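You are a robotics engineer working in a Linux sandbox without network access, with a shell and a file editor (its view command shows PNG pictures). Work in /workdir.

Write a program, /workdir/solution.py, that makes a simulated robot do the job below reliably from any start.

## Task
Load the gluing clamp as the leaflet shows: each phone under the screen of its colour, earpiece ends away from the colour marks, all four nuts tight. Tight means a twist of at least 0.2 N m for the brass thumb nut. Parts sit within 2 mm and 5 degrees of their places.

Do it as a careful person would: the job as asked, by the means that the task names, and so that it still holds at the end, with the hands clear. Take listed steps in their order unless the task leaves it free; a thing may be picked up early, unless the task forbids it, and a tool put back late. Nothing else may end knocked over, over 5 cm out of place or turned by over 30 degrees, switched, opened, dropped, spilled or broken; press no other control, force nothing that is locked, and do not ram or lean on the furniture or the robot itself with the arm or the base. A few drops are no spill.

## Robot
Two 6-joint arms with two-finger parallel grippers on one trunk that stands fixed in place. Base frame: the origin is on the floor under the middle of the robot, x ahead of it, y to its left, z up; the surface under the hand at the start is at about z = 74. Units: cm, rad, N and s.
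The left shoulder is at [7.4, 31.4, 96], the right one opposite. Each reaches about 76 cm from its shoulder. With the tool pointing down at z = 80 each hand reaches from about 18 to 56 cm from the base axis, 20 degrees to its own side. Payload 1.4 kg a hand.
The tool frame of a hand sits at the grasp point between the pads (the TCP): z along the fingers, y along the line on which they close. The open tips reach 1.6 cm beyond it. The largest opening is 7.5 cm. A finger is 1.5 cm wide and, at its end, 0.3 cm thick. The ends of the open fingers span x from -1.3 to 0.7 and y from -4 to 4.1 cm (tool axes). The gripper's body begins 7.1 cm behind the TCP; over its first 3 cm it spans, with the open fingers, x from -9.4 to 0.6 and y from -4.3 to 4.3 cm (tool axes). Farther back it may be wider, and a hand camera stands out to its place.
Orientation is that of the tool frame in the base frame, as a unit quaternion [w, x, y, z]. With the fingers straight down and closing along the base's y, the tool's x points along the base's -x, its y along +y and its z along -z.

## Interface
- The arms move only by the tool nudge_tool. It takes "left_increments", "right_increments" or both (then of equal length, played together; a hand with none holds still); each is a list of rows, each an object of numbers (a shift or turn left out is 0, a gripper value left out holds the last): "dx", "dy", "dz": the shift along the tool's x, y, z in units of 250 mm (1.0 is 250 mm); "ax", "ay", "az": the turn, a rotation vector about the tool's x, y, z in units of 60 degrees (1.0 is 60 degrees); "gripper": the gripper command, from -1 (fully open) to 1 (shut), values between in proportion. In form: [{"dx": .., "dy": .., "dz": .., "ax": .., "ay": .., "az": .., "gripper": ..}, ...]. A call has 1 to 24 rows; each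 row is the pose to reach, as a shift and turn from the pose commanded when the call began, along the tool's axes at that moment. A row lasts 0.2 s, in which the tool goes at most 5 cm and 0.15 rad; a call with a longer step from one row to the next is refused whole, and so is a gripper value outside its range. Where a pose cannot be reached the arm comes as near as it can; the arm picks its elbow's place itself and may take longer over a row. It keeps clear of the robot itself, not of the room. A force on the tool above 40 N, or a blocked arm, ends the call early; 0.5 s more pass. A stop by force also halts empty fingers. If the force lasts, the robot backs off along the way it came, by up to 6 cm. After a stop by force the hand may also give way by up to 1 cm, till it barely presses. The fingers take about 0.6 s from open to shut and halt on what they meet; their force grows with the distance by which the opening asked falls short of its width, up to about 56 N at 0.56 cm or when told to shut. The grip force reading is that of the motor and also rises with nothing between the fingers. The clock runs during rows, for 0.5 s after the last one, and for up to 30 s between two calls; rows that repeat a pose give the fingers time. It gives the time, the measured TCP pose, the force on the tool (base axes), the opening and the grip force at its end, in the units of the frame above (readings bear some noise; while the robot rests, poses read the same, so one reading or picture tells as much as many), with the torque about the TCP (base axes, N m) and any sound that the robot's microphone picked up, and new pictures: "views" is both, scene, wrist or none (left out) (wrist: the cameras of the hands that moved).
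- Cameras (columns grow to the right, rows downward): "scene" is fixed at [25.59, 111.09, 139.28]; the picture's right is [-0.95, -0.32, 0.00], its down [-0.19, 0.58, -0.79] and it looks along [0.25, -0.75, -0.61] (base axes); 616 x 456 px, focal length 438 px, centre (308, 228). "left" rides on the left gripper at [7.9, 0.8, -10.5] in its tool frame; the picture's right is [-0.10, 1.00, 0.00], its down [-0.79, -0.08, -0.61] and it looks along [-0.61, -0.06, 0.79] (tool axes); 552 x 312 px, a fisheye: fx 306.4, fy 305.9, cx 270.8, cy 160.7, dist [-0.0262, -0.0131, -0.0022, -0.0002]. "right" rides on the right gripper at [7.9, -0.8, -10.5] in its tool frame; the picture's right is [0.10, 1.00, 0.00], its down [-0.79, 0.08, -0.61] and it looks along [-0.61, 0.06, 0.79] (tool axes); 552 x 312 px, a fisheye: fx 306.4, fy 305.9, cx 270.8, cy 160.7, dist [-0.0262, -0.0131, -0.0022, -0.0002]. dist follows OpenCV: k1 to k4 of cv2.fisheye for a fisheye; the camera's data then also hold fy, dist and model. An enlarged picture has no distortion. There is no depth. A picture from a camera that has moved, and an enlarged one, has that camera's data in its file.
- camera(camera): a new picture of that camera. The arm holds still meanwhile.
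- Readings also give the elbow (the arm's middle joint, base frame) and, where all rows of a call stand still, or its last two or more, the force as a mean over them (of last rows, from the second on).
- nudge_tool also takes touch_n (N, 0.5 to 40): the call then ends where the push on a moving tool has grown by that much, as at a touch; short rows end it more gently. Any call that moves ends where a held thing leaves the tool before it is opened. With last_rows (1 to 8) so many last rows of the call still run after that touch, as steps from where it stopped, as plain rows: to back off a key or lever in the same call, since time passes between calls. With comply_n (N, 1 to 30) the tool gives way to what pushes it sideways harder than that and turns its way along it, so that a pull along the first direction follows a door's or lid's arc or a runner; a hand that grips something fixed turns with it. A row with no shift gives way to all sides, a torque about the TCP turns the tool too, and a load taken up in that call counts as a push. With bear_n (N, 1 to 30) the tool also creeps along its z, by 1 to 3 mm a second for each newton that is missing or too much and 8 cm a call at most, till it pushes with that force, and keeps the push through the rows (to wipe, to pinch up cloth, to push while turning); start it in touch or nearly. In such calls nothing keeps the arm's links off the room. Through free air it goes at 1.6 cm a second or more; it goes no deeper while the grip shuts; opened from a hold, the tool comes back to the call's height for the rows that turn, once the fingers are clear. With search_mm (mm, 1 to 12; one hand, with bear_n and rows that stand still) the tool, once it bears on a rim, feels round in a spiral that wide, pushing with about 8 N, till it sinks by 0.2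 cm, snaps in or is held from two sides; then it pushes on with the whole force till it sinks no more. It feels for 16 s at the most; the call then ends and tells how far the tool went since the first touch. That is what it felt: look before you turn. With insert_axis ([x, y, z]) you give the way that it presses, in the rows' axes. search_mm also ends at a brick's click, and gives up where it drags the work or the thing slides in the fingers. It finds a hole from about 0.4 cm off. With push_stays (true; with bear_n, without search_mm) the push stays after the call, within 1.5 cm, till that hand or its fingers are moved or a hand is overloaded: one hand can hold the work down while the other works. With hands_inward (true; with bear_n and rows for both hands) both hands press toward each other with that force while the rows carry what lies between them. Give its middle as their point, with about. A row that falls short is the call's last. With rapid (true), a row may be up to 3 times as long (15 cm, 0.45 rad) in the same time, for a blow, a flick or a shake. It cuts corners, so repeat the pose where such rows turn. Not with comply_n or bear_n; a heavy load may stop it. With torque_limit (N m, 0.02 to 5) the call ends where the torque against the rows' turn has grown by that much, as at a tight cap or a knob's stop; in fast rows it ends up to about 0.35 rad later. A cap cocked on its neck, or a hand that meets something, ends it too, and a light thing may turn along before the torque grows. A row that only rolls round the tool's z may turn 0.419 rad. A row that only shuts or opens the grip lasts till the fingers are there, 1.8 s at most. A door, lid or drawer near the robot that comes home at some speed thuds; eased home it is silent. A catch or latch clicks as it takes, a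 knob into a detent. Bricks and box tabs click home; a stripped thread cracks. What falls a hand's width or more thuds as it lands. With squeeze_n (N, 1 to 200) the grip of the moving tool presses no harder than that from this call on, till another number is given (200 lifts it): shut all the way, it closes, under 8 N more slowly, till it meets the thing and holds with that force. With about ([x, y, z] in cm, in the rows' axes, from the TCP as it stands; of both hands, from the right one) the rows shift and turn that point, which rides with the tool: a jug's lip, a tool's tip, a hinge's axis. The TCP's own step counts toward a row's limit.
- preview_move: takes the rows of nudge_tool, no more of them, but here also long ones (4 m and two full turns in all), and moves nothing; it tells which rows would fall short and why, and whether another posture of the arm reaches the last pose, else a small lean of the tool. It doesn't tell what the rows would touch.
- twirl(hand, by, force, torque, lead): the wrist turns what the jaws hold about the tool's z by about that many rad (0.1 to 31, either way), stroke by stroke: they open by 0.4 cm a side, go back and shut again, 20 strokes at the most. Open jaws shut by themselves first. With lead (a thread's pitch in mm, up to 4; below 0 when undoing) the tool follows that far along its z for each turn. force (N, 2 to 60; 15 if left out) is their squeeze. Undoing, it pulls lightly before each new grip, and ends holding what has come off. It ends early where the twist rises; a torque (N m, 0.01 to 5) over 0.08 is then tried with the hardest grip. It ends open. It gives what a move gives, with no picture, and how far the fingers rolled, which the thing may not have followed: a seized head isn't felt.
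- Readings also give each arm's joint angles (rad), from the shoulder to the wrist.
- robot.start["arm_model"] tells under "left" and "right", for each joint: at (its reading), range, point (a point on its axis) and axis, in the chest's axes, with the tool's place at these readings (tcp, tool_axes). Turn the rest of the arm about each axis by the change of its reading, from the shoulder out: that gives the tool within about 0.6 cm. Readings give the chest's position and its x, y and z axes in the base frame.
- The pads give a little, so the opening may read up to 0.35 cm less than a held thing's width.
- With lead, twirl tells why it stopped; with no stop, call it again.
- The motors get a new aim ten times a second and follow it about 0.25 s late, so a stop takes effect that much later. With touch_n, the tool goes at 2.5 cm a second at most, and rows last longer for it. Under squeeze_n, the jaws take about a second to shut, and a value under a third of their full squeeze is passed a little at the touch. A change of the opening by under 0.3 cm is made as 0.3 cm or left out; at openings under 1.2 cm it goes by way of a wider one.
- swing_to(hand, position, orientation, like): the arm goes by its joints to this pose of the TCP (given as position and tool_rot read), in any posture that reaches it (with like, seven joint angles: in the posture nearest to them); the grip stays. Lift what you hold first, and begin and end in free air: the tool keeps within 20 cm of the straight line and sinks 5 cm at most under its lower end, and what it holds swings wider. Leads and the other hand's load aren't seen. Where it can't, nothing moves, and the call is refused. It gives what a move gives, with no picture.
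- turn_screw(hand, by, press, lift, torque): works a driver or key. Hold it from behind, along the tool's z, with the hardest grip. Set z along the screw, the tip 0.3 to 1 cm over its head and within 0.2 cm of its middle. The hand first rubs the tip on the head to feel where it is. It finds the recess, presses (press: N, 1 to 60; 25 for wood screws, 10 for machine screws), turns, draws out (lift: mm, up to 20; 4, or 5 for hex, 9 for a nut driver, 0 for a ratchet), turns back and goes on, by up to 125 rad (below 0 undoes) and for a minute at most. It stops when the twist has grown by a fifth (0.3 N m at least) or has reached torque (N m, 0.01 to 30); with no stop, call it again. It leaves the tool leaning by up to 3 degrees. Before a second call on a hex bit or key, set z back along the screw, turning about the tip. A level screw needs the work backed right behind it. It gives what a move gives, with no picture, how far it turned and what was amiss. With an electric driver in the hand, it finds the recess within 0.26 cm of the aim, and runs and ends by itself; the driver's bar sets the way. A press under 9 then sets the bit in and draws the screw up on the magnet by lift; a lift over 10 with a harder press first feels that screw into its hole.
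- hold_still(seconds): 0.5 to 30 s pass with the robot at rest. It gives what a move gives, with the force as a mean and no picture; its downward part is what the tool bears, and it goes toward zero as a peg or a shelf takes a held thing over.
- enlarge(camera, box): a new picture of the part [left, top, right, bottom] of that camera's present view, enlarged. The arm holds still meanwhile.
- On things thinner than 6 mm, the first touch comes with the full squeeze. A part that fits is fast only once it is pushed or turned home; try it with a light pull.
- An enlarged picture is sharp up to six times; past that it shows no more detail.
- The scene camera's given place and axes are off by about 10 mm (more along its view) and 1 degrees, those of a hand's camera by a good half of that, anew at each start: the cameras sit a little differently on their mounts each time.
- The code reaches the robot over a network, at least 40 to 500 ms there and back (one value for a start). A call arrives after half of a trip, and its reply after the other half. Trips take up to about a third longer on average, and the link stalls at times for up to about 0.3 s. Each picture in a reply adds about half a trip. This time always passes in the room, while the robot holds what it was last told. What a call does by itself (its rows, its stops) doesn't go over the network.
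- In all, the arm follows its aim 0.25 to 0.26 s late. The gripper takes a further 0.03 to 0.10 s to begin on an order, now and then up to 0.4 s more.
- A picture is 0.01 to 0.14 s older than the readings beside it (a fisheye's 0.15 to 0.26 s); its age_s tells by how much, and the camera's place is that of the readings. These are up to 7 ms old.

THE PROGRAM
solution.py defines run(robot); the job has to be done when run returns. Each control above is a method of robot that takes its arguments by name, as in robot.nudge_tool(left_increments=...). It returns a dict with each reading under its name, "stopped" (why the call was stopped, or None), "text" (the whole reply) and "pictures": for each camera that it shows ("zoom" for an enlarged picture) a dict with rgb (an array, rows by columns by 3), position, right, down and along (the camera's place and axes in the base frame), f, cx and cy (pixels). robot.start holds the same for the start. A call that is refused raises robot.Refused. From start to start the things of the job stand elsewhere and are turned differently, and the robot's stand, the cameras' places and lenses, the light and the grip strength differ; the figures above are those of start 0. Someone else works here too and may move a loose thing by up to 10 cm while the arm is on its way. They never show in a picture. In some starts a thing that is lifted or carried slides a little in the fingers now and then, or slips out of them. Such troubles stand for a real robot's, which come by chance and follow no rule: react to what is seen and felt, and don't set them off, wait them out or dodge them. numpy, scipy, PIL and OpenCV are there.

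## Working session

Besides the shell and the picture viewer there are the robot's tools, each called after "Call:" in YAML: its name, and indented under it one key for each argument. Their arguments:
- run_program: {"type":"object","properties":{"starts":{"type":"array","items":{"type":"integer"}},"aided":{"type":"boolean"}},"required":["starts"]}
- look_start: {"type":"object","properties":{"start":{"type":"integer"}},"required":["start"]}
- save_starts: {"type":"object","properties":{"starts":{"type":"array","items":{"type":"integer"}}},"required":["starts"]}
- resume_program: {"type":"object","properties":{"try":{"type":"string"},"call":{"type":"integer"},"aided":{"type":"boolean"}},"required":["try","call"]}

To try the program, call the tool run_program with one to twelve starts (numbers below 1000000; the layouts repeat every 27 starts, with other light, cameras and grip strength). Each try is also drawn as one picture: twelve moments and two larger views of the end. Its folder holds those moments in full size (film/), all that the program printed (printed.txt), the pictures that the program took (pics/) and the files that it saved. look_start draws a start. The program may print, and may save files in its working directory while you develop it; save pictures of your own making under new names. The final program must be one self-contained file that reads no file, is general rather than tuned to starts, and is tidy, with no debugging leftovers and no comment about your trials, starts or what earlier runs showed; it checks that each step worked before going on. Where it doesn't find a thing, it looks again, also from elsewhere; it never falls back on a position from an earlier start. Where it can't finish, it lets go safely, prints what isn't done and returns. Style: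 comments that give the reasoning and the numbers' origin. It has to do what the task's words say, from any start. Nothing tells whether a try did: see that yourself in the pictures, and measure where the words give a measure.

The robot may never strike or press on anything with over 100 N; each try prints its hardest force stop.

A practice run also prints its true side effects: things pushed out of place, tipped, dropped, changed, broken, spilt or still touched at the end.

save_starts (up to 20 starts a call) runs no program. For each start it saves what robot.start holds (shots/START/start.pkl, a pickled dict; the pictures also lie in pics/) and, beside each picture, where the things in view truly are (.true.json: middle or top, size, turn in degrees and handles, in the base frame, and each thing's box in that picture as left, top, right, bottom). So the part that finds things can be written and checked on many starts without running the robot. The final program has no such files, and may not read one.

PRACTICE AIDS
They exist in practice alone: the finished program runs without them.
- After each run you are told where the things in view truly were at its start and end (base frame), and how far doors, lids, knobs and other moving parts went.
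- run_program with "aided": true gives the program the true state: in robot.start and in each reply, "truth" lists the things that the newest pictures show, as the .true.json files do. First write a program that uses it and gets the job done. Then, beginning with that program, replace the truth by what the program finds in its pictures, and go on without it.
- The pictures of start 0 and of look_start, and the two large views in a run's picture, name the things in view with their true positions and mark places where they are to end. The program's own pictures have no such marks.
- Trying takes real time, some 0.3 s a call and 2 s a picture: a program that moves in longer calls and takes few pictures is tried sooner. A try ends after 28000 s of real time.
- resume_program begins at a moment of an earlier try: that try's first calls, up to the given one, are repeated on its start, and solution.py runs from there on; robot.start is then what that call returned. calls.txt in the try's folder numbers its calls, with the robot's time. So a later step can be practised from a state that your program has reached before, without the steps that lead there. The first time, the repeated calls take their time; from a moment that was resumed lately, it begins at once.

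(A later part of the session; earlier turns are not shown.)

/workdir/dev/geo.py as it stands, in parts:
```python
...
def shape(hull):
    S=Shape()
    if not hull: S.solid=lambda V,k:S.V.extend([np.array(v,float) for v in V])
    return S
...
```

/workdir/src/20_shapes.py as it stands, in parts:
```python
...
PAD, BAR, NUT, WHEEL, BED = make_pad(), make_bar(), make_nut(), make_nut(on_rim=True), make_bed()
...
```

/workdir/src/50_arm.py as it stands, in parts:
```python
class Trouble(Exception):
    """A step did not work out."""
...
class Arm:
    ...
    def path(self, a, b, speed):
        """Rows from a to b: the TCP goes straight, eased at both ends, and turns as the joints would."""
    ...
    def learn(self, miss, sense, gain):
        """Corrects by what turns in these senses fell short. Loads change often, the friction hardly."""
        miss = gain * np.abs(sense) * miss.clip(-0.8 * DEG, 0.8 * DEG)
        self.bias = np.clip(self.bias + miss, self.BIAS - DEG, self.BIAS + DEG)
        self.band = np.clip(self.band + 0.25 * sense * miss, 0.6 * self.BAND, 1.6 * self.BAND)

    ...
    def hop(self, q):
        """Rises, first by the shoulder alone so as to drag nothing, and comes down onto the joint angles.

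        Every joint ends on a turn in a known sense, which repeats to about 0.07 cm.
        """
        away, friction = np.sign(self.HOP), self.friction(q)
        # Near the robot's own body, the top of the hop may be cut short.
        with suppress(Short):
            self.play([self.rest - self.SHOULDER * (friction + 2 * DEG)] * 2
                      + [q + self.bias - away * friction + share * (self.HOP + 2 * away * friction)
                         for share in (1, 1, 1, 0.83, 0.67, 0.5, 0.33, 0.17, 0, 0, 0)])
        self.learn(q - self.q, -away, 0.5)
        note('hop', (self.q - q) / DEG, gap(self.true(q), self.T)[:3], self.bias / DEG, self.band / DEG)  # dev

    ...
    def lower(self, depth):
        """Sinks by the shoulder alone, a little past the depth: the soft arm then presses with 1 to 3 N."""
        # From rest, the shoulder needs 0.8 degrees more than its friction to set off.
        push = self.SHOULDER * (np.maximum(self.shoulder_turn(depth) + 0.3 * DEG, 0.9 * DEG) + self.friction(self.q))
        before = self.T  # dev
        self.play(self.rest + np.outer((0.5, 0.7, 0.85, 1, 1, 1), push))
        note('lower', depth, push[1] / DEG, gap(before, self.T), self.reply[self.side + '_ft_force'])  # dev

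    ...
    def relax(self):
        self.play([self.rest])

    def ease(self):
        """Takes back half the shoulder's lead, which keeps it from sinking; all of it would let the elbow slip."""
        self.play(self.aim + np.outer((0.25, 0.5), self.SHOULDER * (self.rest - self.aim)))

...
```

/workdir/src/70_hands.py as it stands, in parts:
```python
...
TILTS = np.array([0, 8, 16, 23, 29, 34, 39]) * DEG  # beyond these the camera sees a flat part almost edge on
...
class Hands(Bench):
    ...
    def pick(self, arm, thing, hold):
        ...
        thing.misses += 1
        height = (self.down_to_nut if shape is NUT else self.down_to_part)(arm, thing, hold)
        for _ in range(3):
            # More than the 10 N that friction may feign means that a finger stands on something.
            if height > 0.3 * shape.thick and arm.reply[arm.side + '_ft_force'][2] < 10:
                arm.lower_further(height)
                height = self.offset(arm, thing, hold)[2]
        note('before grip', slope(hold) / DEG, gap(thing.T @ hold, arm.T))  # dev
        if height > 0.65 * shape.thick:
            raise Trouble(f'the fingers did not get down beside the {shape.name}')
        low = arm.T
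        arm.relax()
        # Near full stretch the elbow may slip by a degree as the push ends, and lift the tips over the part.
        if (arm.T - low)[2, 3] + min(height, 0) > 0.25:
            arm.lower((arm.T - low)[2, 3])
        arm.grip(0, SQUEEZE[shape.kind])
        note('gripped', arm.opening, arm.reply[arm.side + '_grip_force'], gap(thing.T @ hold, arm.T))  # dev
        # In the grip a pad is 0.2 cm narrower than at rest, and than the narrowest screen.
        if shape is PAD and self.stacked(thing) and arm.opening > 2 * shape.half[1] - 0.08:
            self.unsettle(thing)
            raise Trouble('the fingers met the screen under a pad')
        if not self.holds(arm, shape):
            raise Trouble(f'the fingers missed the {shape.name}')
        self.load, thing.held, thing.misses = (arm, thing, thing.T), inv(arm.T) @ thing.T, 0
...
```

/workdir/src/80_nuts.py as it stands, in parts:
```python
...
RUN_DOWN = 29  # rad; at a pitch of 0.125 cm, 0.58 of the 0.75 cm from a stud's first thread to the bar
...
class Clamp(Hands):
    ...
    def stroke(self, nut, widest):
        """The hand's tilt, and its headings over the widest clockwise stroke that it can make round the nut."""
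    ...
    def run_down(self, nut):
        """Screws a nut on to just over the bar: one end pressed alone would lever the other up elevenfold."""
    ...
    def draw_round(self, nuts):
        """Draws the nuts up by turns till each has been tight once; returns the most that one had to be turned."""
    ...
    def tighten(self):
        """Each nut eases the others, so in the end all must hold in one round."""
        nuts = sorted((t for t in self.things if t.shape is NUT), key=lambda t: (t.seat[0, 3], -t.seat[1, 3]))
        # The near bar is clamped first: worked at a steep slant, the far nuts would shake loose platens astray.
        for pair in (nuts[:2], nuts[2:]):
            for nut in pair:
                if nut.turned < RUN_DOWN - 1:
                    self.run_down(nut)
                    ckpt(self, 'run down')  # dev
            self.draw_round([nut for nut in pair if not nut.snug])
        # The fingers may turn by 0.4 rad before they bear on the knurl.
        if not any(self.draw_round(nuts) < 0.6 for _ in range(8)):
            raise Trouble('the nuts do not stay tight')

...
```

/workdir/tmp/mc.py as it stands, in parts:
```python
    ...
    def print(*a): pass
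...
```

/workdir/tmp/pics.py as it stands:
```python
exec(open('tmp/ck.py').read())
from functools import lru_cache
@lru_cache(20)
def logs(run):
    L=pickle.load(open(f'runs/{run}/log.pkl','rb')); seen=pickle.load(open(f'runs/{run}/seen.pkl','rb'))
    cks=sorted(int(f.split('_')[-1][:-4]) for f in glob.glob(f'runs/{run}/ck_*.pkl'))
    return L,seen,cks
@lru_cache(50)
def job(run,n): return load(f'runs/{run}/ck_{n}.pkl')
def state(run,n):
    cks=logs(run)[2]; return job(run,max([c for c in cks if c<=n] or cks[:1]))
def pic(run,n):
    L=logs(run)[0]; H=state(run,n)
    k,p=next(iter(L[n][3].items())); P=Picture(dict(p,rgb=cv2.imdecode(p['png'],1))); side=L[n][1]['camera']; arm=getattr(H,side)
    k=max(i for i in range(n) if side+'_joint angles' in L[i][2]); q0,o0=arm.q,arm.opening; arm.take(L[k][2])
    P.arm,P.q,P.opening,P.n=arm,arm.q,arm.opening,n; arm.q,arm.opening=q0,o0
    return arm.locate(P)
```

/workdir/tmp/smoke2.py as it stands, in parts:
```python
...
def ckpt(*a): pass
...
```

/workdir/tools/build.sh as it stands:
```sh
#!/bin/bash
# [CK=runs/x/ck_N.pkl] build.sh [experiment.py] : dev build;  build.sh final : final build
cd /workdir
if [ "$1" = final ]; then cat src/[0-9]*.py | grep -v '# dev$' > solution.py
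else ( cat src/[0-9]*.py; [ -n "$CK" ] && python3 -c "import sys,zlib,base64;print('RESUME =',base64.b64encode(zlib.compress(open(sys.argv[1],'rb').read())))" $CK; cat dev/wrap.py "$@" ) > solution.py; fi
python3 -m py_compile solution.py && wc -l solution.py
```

```bash
cd /workdir && python3 - <<'E'
import sys; sys.path.insert(0,'tools'); from ed import *
sub(80, """        # The near bar is clamped first: worked at a steep slant, the far nuts would shake loose platens astray.
        for pair in (nuts[:2], nuts[2:]):
            for nut in pair:
                if nut.turned < RUN_DOWN - 1:
                    self.run_down(nut)
                    ckpt(self, 'run down')  # dev
            self.draw_round([nut for nut in pair if not nut.snug])
""", """        # The platens stay best where both bars come down together. But far nuts that have to be worked
        # at a steep slant would shake them astray, so then the near bar is clamped first.
        steep = any(self.stroke(nut, 3.0)[0] > TILTS[-2] for nut in nuts[2:])
        for group in (nuts[:2], nuts[2:]) if steep else (nuts,):
            for nut in group:
                if nut.turned < RUN_DOWN - 1:
                    self.run_down(nut)
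                    ckpt(self, 'run down')  # dev
            self.draw_round([nut for nut in group if not nut.snug])
""")
sub(70, """        if height > 0.65 * shape.thick:
            raise Trouble(f'the fingers did not get down beside the {shape.name}')
        low = arm.T
        arm.relax()
        # Near full stretch the elbow may slip by a degree as the push ends, and lift the tips over the part.
        if (arm.T - low)[2, 3] + min(height, 0) > 0.25:
            arm.lower((arm.T - low)[2, 3])
""", """        # Beside a part that leans sideways the lower finger lands early, and the push must stay as it closes in.
        lean, low = abs((thing.T @ hold)[2, 1]), arm.T
        leaning = lean > 0.1 and shape is not NUT
        if height > 0.65 * shape.thick + lean * leaning:
            raise Trouble(f'the fingers did not get down beside the {shape.name}')
        if not leaning:
            arm.ease()
        # Near full stretch the elbow may slip by a degree as the push ends, and lift the tips over the part.
        if (arm.T - low)[2, 3] + min(height, 0) > 0.2:
            arm.lower((arm.T - low)[2, 3])
""")
sub(50, """                         for share in (1, 1, 1, 0.83, 0.67, 0.5, 0.33, 0.17, 0, 0, 0)])
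        self.learn(q - self.q, -away, 0.5)
""", """                         for share in (1, 1, 1, 0.83, 0.67, 0.5, 0.33, 0.17, 0, 0, 0)])
            self.learn(q - self.q, -away, 0.5)
""")
E
cat tmp/g1.py; grep -n "def ease" -A4 src/50_arm.py; grep -h "before grip\|gripped" runs/031_start4[356]/notes.txt | head -60
```

```text
import re,glob,numpy as np
rows={}
for f in sorted(glob.glob('runs/031_*/notes.txt')):
    kind=None;b=None
    for l in open(f):
        m=re.search(r'\] (PLAN|RELAY (?:left|right)) (?:white |gold |blue )?(\w+) \[ *(\S+) +(\S+) +(\S+)\]',l)
        if m: kind=m[2]; z=float(m[5]); side='R' if 'right' in m[1] else 'L'; p=np.array([float(m[3]),float(m[4])]); r=np.hypot(p[0]-6,p[1]-(30 if side=='L' else -30))
        m=re.search(r'\[(\d+) \d+\] before grip (\S+) \[ *(\S+) +(\S+) +(\S+)',l)
        if m: b=np.array(m.groups()[2:],float); n=m[1]; tilt=180-float(m[2])
        m=re.search(r'gripped (\S+) (\S+) \[ *(\S+) +(\S+) +(\S+)',l)
        if m:
            g=np.array(m.groups()[2:],float); rows.setdefault(kind,[]).append((b[2],g[2]-b[2],np.hypot(*(g-b)[:2]),r,tilt,f[14:-10],n,float(m[1])))
for k,v in rows.items():
    a=np.array([x[:3] for x in v]); print(k,len(v),'height',np.percentile(a[:,0],[2,10,50,90,98]).round(2),'rise',np.percentile(a[:,1],[2,10,50,90,98]).round(2),'side',np.percentile(a[:,2],[50,90,98]).round(2))
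    for x in v:
        if x[1]>0.2 or x[0]+x[1]>0.3: print('    h %.2f rise %.2f side %.2f r %.0f tilt %.0f %s %s open %.2f'%x)
319:    def ease(self):
320-        """Takes back half the shoulder's lead, which keeps it from sinking; all of it would let the elbow slip."""
321-        self.play(self.aim + np.outer((0.25, 0.5), self.SHOULDER * (self.rest - self.aim)))
322-
323-    def grip(self, opening, squeeze=200):
[55 168] before grip 180.00 [-0.04 -0.06 -0.03 -0.01  0.01  0.00]
[57 172] gripped 5.88 16.60 [ 0.00 -0.05 -0.01 -0.01  0.01  0.00]
[85 213] before grip 172.00 [ 0.03 -0.06 -0.06  0.00  0.01 -0.00]
[87 216] gripped 5.56 16.20 [ 0.06 -0.01 -0.02  0.00  0.01  0.00]
[124 271] before grip 164.00 [-0.05  0.03 -0.01 -0.01  0.00  0.00]
[126 274] gripped 6.15 17.10 [-0.00  0.09  0.09 -0.00  0.00  0.00]
[160 327] before grip 180.00 [-0.06  0.04 -0.19  0.01 -0.00 -0.01]
[162 330] gripped 5.17 16.00 [-0.07 -0.01 -0.14  0.01 -0.00 -0.01]
[199 385] before grip 172.00 [-0.06  0.11 -0.02  0.01 -0.01 -0.00]
[201 388] gripped 5.76 15.00 [-0.03  0.06  0.05  0.01 -0.01 -0.00]
[224 435] before grip 180.00 [ 0.00  0.12 -0.17  0.02 -0.01 -0.00]
[226 438] gripped 5.79 16.00 [ 0.07  0.06 -0.11  0.01 -0.01 -0.00]
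[257 488] before grip 180.00 [ 0.02  0.01 -0.06  0.00 -0.00  0.01]
[259 491] gripped 5.46 14.20 [ 0.02  0.07 -0.06  0.00 -0.00  0.01]
[280 530] before grip 180.00 [-0.10  0.04 -0.11 -0.00  0.00  0.00]
[282 534] gripped 5.47 14.90 [-0.13 -0.09 -0.07 -0.01  0.00  0.00]
[311 574] before grip 180.00 [ 0.03 -0.01 -0.05  0.00  0.00 -0.00]
[313 577] gripped 4.99 9.40 [ 0.03 -0.02  0.03  0.00  0.00 -0.01]
[360 639] before grip 180.00 [-0.16 -0.02 -0.06  0.00  0.01 -0.00]
[362 642] gripped 5.02 7.60 [-0.08 -0.05  0.06  0.00  0.01 -0.00]
[394 689] before grip 164.00 [-0.08  0.14  0.08  0.01  0.02 -0.00]
[396 692] gripped 5.04 6.00 [ 0.01  0.12  0.24  0.01  0.01 -0.00]
[432 744] before grip 164.00 [ 0.05  0.14  0.09  0.01 -0.00  0.00]
[434 747] gripped 5.46 17.20 [ 0.12  0.09  0.21  0.01 -0.01  0.00]
[464 795] before grip 172.00 [-0.06 -0.00  0.03  0.00 -0.00 -0.00]
[466 798] gripped 5.49 17.80 [-0.02 -0.00  0.08  0.00 -0.00 -0.00]
[487 837] before grip 180.00 [-0.31  0.07  0.03  0.01 -0.01  0.00]
[489 840] gripped 5.49 16.80 [-0.30 -0.03  0.10  0.00 -0.02  0.00]
[512 877] before grip 180.00 [-0.09  0.08 -0.11  0.00  0.02  0.00]
[514 880] gripped 5.49 17.30 [ 0.02  0.18 -0.08  0.01  0.01 -0.00]
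[535 921] before grip 180.00 [-0.20 -0.08  0.05  0.01 -0.01  0.00]
[537 924] gripped 5.49 16.60 [-0.17 -0.10  0.10  0.01 -0.01  0.00]
[562 975] before grip 164.00 [ 0.13 -0.01  0.15  0.01 -0.01 -0.00]
[564 978] gripped 5.46 17.30 [ 0.14 -0.04  0.19  0.01 -0.01 -0.00]
[596 1025] before grip 164.00 [-0.16 -0.74 -0.14 -0.01  0.00 -0.01]
[598 1028] gripped 2.15 46.60 [-0.09 -0.76 -0.10 -0.01 -0.00 -0.01]
[647 1113] before grip 164.00 [-0.09  0.11  0.02 -0.01 -0.00  0.00]
[649 1115] gripped 2.15 46.30 [-0.04  0.02  0.03 -0.01 -0.00 -0.00]
[718 1226] before grip 180.00 [ 0.11 -0.19  0.02 -0.01 -0.00  0.00]
[720 1231] gripped 2.37 17.50 [ 0.16 -0.23  0.05 -0.01 -0.00  0.00]
[793 1348] before grip 172.00 [-0.05 -0.03  0.06 -0.01  0.00 -0.00]
[795 1352] gripped 2.37 15.90 [-0.00 -0.04  0.10 -0.01  0.00 -0.00]
[819 1391] before grip 180.00 [ 0.08 -0.24 -0.00 -0.00 -0.01 -0.00]
[821 1395] gripped 2.51 16.20 [ 0.13 -0.29  0.02 -0.00 -0.01 -0.00]
[863 1463] before grip 130.00 [-0.16 -0.10  0.01 -0.01  0.01 -0.00]
[865 1468] gripped 2.50 16.40 [-0.15 -0.05  0.02 -0.02  0.00  0.00]
[882 1500] before grip 180.00 [ 0.04  0.09 -0.04 -0.00 -0.00 -0.00]
[884 1504] gripped 2.37 17.30 [ 0.12  0.18 -0.02  0.00 -0.01  0.00]
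[75 230] before grip 164.00 [-0.07 -0.08 -0.03  0.00  0.00  0.00]
[77 234] gripped 5.55 16.40 [-0.04 -0.02  0.06  0.00  0.00  0.00]
[103 278] before grip 180.00 [-0.07  0.03  0.04 -0.02 -0.00  0.00]
[105 282] gripped 5.88 17.40 [-0.02 -0.00  0.07 -0.02 -0.00  0.00]
[124 321] before grip 172.00 [ 0.02 -0.02 -0.03  0.00  0.01 -0.00]
[126 324] gripped 5.88 17.60 [ 0.06  0.02  0.03  0.01  0.01 -0.00]
[176 429] before grip 164.00 [-0.14  0.09  0.02 -0.00  0.01 -0.00]
[178 432] gripped 6.15 17.50 [-0.09  0.14  0.12 -0.00  0.01 -0.00]
[213 498] before grip 172.00 [-0.06  0.04 -0.01  0.00 -0.00 -0.00]
[215 501] gripped 5.76 12.50 [-0.04 -0.02  0.06  0.00 -0.00 -0.00]
[246 550] before grip 164.00 [-0.07  0.01 -0.12  0.01 -0.00 -0.01]
[248 554] gripped 5.16 13.90 [-0.03 -0.02 -0.07  0.01 -0.00 -0.01]
```

```bash
cd /workdir && cp -r src src_bak_032 && tools/build.sh && awk 'length>120 && !/# dev/' src/*.py; sed -n 1,60p tmp/smoke2.py; timeout 300 python3 tmp/smoke2.py 031_start45 60 | tail -30
```

```text
2543 solution.py
exec(open('tmp/pics.py').read())
import sys,types,time
run,ck=sys.argv[1],int(sys.argv[2])
H=state(run,ck)
def note(*a):
    if str(a[0]).split()[0] in('PLAN','RELAY','RAKE','TROUBLE','CHECK','rolled','far','LAGS','PULL','DRAW','UNSETTLE','room','STROKE'): print(*[('%.2f' % x if isinstance(x, (float, np.floating)) else x) for x in a][:6],flush=True)
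def ckpt(*a): pass
MOST=10
def play(self,aims,opening=None,**k):
    aims=np.array(aims); self.aim=aims[-1]
    if len(aims)!=2 or opening is not None or getattr(self,'force',0): self.q=self.aim-self.bias
    self.reply=dict(self.reply)
    if opening is not None:
        tip=apply(self.T,TIP); t=min(H.things,key=lambda t:norm(t.T[:3,3]-tip)-.3*t.shape.half[0])
        self.opening=max(opening,2*t.shape.half[1]-(.2 if t.shape is PAD else .1))
    nut=min((t for t in H.things if t.shape is NUT),key=lambda t:norm(t.T[:3,3]-apply(self.T,TIP)))
    self.reply['left_moment']=[0,0,.6 if nut.turned>36 and self.opening<3 else .05]; self.reply[self.side+'_ft_force']=[0,0,0]
def follow(self,rows,**k): play(self,[r+self.bias for r in rows]*3,**k)
def hop(self,q): self.q=q; self.aim=q+self.bias
def pulse(self,t): self.q=self.q+t; self.aim=self.rest
def lower(self,d): self.q=self.q+self.shoulder_turn(d); self.aim=self.rest+self.SHOULDER*2*DEG
Arm.play,Arm.follow,Arm.hop,Arm.pulse,Arm.lower,Arm.lower_further=play,follow,hop,pulse,lower,lower
Arm.drag=lambda s,w:None
class Pic:
    def sight(s,shape,T,*a): return types.SimpleNamespace(T=T,share=1,colour=1,cover=1,count=200,merit=1,spread=np.eye(6))
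Arm.look=lambda s,b=None:Pic()
H.spot=lambda p,t,*a:p.sight(t.shape,t.T); H.spot_bed=lambda p:True
T0=time.time()
try: H.work(); print('done',time.time()-T0)
except Trouble as e: print('TROUBLE',e)
DRAW [  3.60 -13.30] 33.00 0.05 6:0.00 13:0.00
STROKE [-3.60 13.30  5.70] -11.88 8.00 [ 71.62 -71.62]
DRAW [-3.60 13.30] 37.12 0.05 6:0.00 13:0.00
STROKE [ -3.60 -13.30   5.70] -11.89 8.00 [ 71.62 -71.62]
DRAW [ -3.60 -13.30] 37.12 0.05 6:0.00 13:0.00
STROKE [ 3.60 13.30  5.70] -8.78 29.00 [ 50.13 -50.13]
DRAW [ 3.60 13.30] 34.62 0.05 6:0.00 13:0.00
STROKE [  3.60 -13.30   5.70] -9.01 29.00 [ 50.13 -50.13]
DRAW [  3.60 -13.30] 34.62 0.05 6:0.00 13:0.00
STROKE [-3.60 13.30  5.70] -11.88 8.00 [ 71.62 -71.62]
DRAW [-3.60 13.30] 37.23 0.05 6:0.55 [ 0.39 -0.38 -1.14]
STROKE [ -3.60 -13.30   5.70] -11.89 8.00 [ 71.62 -71.62]
DRAW [ -3.60 -13.30] 37.23 0.05 6:0.55 [ 0.15 -0.53 -1.12]
STROKE [ 3.60 13.30  5.70] -8.78 29.00 [ 50.13 -50.13]
DRAW [ 3.60 13.30] 36.25 0.05 6:0.00 13:0.00
STROKE [  3.60 -13.30   5.70] -9.01 29.00 [ 50.13 -50.13]
DRAW [  3.60 -13.30] 36.25 0.05 6:0.00 13:0.00
STROKE [ 3.60 13.30  5.70] -8.78 29.00 [ 50.13 -50.13]
DRAW [ 3.60 13.30] 36.36 0.05 6:0.55 [0.25 0.23 1.42]
STROKE [  3.60 -13.30   5.70] -9.01 29.00 [ 50.13 -50.13]
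DRAW [  3.60 -13.30] 36.36 0.05 6:0.55 [0.32 0.09 1.40]
STROKE [-3.60 13.30  5.70] -11.88 8.00 [ 71.62 -71.62]
DRAW [-3.60 13.30] 37.34 0.05 6:0.55 [ 0.39 -0.38 -1.14]
STROKE [ -3.60 -13.30   5.70] -11.89 8.00 [ 71.62 -71.62]
DRAW [ -3.60 -13.30] 37.34 0.05 6:0.55 [ 0.15 -0.53 -1.12]
STROKE [ 3.60 13.30  5.70] -8.78 29.00 [ 50.13 -50.13]
DRAW [ 3.60 13.30] 36.47 0.05 6:0.55 [0.25 0.23 1.42]
STROKE [  3.60 -13.30   5.70] -9.01 29.00 [ 50.13 -50.13]
DRAW [  3.60 -13.30] 36.47 0.05 6:0.55 [0.32 0.09 1.40]
done 14.619338750839233
```

```bash
cd /workdir && tools/build.sh final && grep -n -E "note\(|ckpt|shown\(|LOG|STOP|MOST|open\(|# dev" solution.py; python3 -m pyflakes solution.py 2>&1 | head; head -40 solution.py
```

```text
2432 solution.py
python3.13: No module named pyflakes
"""Loads the gluing clamp in the leaflet's order: phones, screens, pads, platens, bars and thumb nuts.

The arms are soft and their readings are off by degrees, while a nest leaves half a millimetre of play.
So the hand cameras fit edge models of the parts, and each part is landed by what one picture shows of
both the part and the bed. The left arm loads the bed; the right one hands over what lies too far off.
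Lengths are in cm, angles in rad, and poses are 4 x 4 matrices.
"""
from contextlib import suppress
from functools import lru_cache

import cv2
import numpy as np
from scipy.optimize import least_squares
from scipy.spatial import ConvexHull
from scipy.spatial.transform import Rotation

DEG = np.pi / 180
UP = np.array([0.0, 0.0, 1.0])


# ---------------------------------------------------------------- geometry

def rot(vector):
    return cv2.Rodrigues(np.array(vector, float))[0]


def rotvec(R):
    return Rotation.from_matrix(R).as_rotvec()


def pose(p=(0, 0, 0), R=np.eye(3)):
    T = np.eye(4)
    T[:3, :3], T[:3, 3] = R, p
    return T


def shift(x=0.0, y=0.0, z=0.0):
    return pose((x, y, z))
```

```bash
cd /workdir && python3 - <<'E'
import ast,builtins,symtable
src=open('solution.py').read()
ns={}; exec(compile(src,'s','exec'),ns)
def walk(t):
    for s in t.get_symbols():
        if s.is_global() and s.is_referenced() and s.get_name() not in ns and not hasattr(builtins,s.get_name()): print('UNDEF',t.get_name(),s.get_name())
        if t.get_type()=='function' and s.is_assigned() and not s.is_referenced() and s.get_name()!='_' and not any(s.get_name() in [x.get_name() for x in c.get_symbols()] for c in t.get_children()): print('unused',t.get_name(),s.get_name())
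    for c in t.get_children(): walk(c)
walk(symtable.symtable(src,'s','exec'))
import re
names=[n.name for n in ast.walk(ast.parse(src)) if isinstance(n,(ast.FunctionDef,ast.ClassDef))]
print([n for n in names if len(re.findall(r'\b'+n+r'\b',src))<2])
print([n for n in ns if n.isupper() and len(re.findall(r'\b'+n+r'\b',src))<2])
E
grep -n -i -E "trial|start [0-9]|run [0-9]|earlier|debug" solution.py
```

```text
UNDEF top su
UNDEF top sv
UNDEF top x
UNDEF top z
UNDEF top y
UNDEF top colour
UNDEF top step
UNDEF top seat
unused rounded arc
unused make_phone su
unused make_phone sv
unused finger_bodies tip
unused finger_bodies neck
unused finger_bodies root
unused finger_bodies side
unused right_way_round ink
unused candidates seen
unused candidates classes
unused candidates score
unused jacobian T
unused play jaws
unused route z
unused other_ways middle
unused calibrate first
unused calibrate floor
unused misses errors
unused misses marks
unused landmarks shapes
unused missing kinds
unused shoves step
unused slips along
unused slips pivot
unused slips most
unused slips changes
unused endings lean
unused endings upright
unused endings rolls
unused carry lane
unused carry z
unused way axes
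unused way face
unused push force
unused stroke obstacles
unused leaflet w
unused free_spots yaws
unused free_spots vs
unused rake obstacles
unused rake sideways
unused fell_home stray
[]
[]
```

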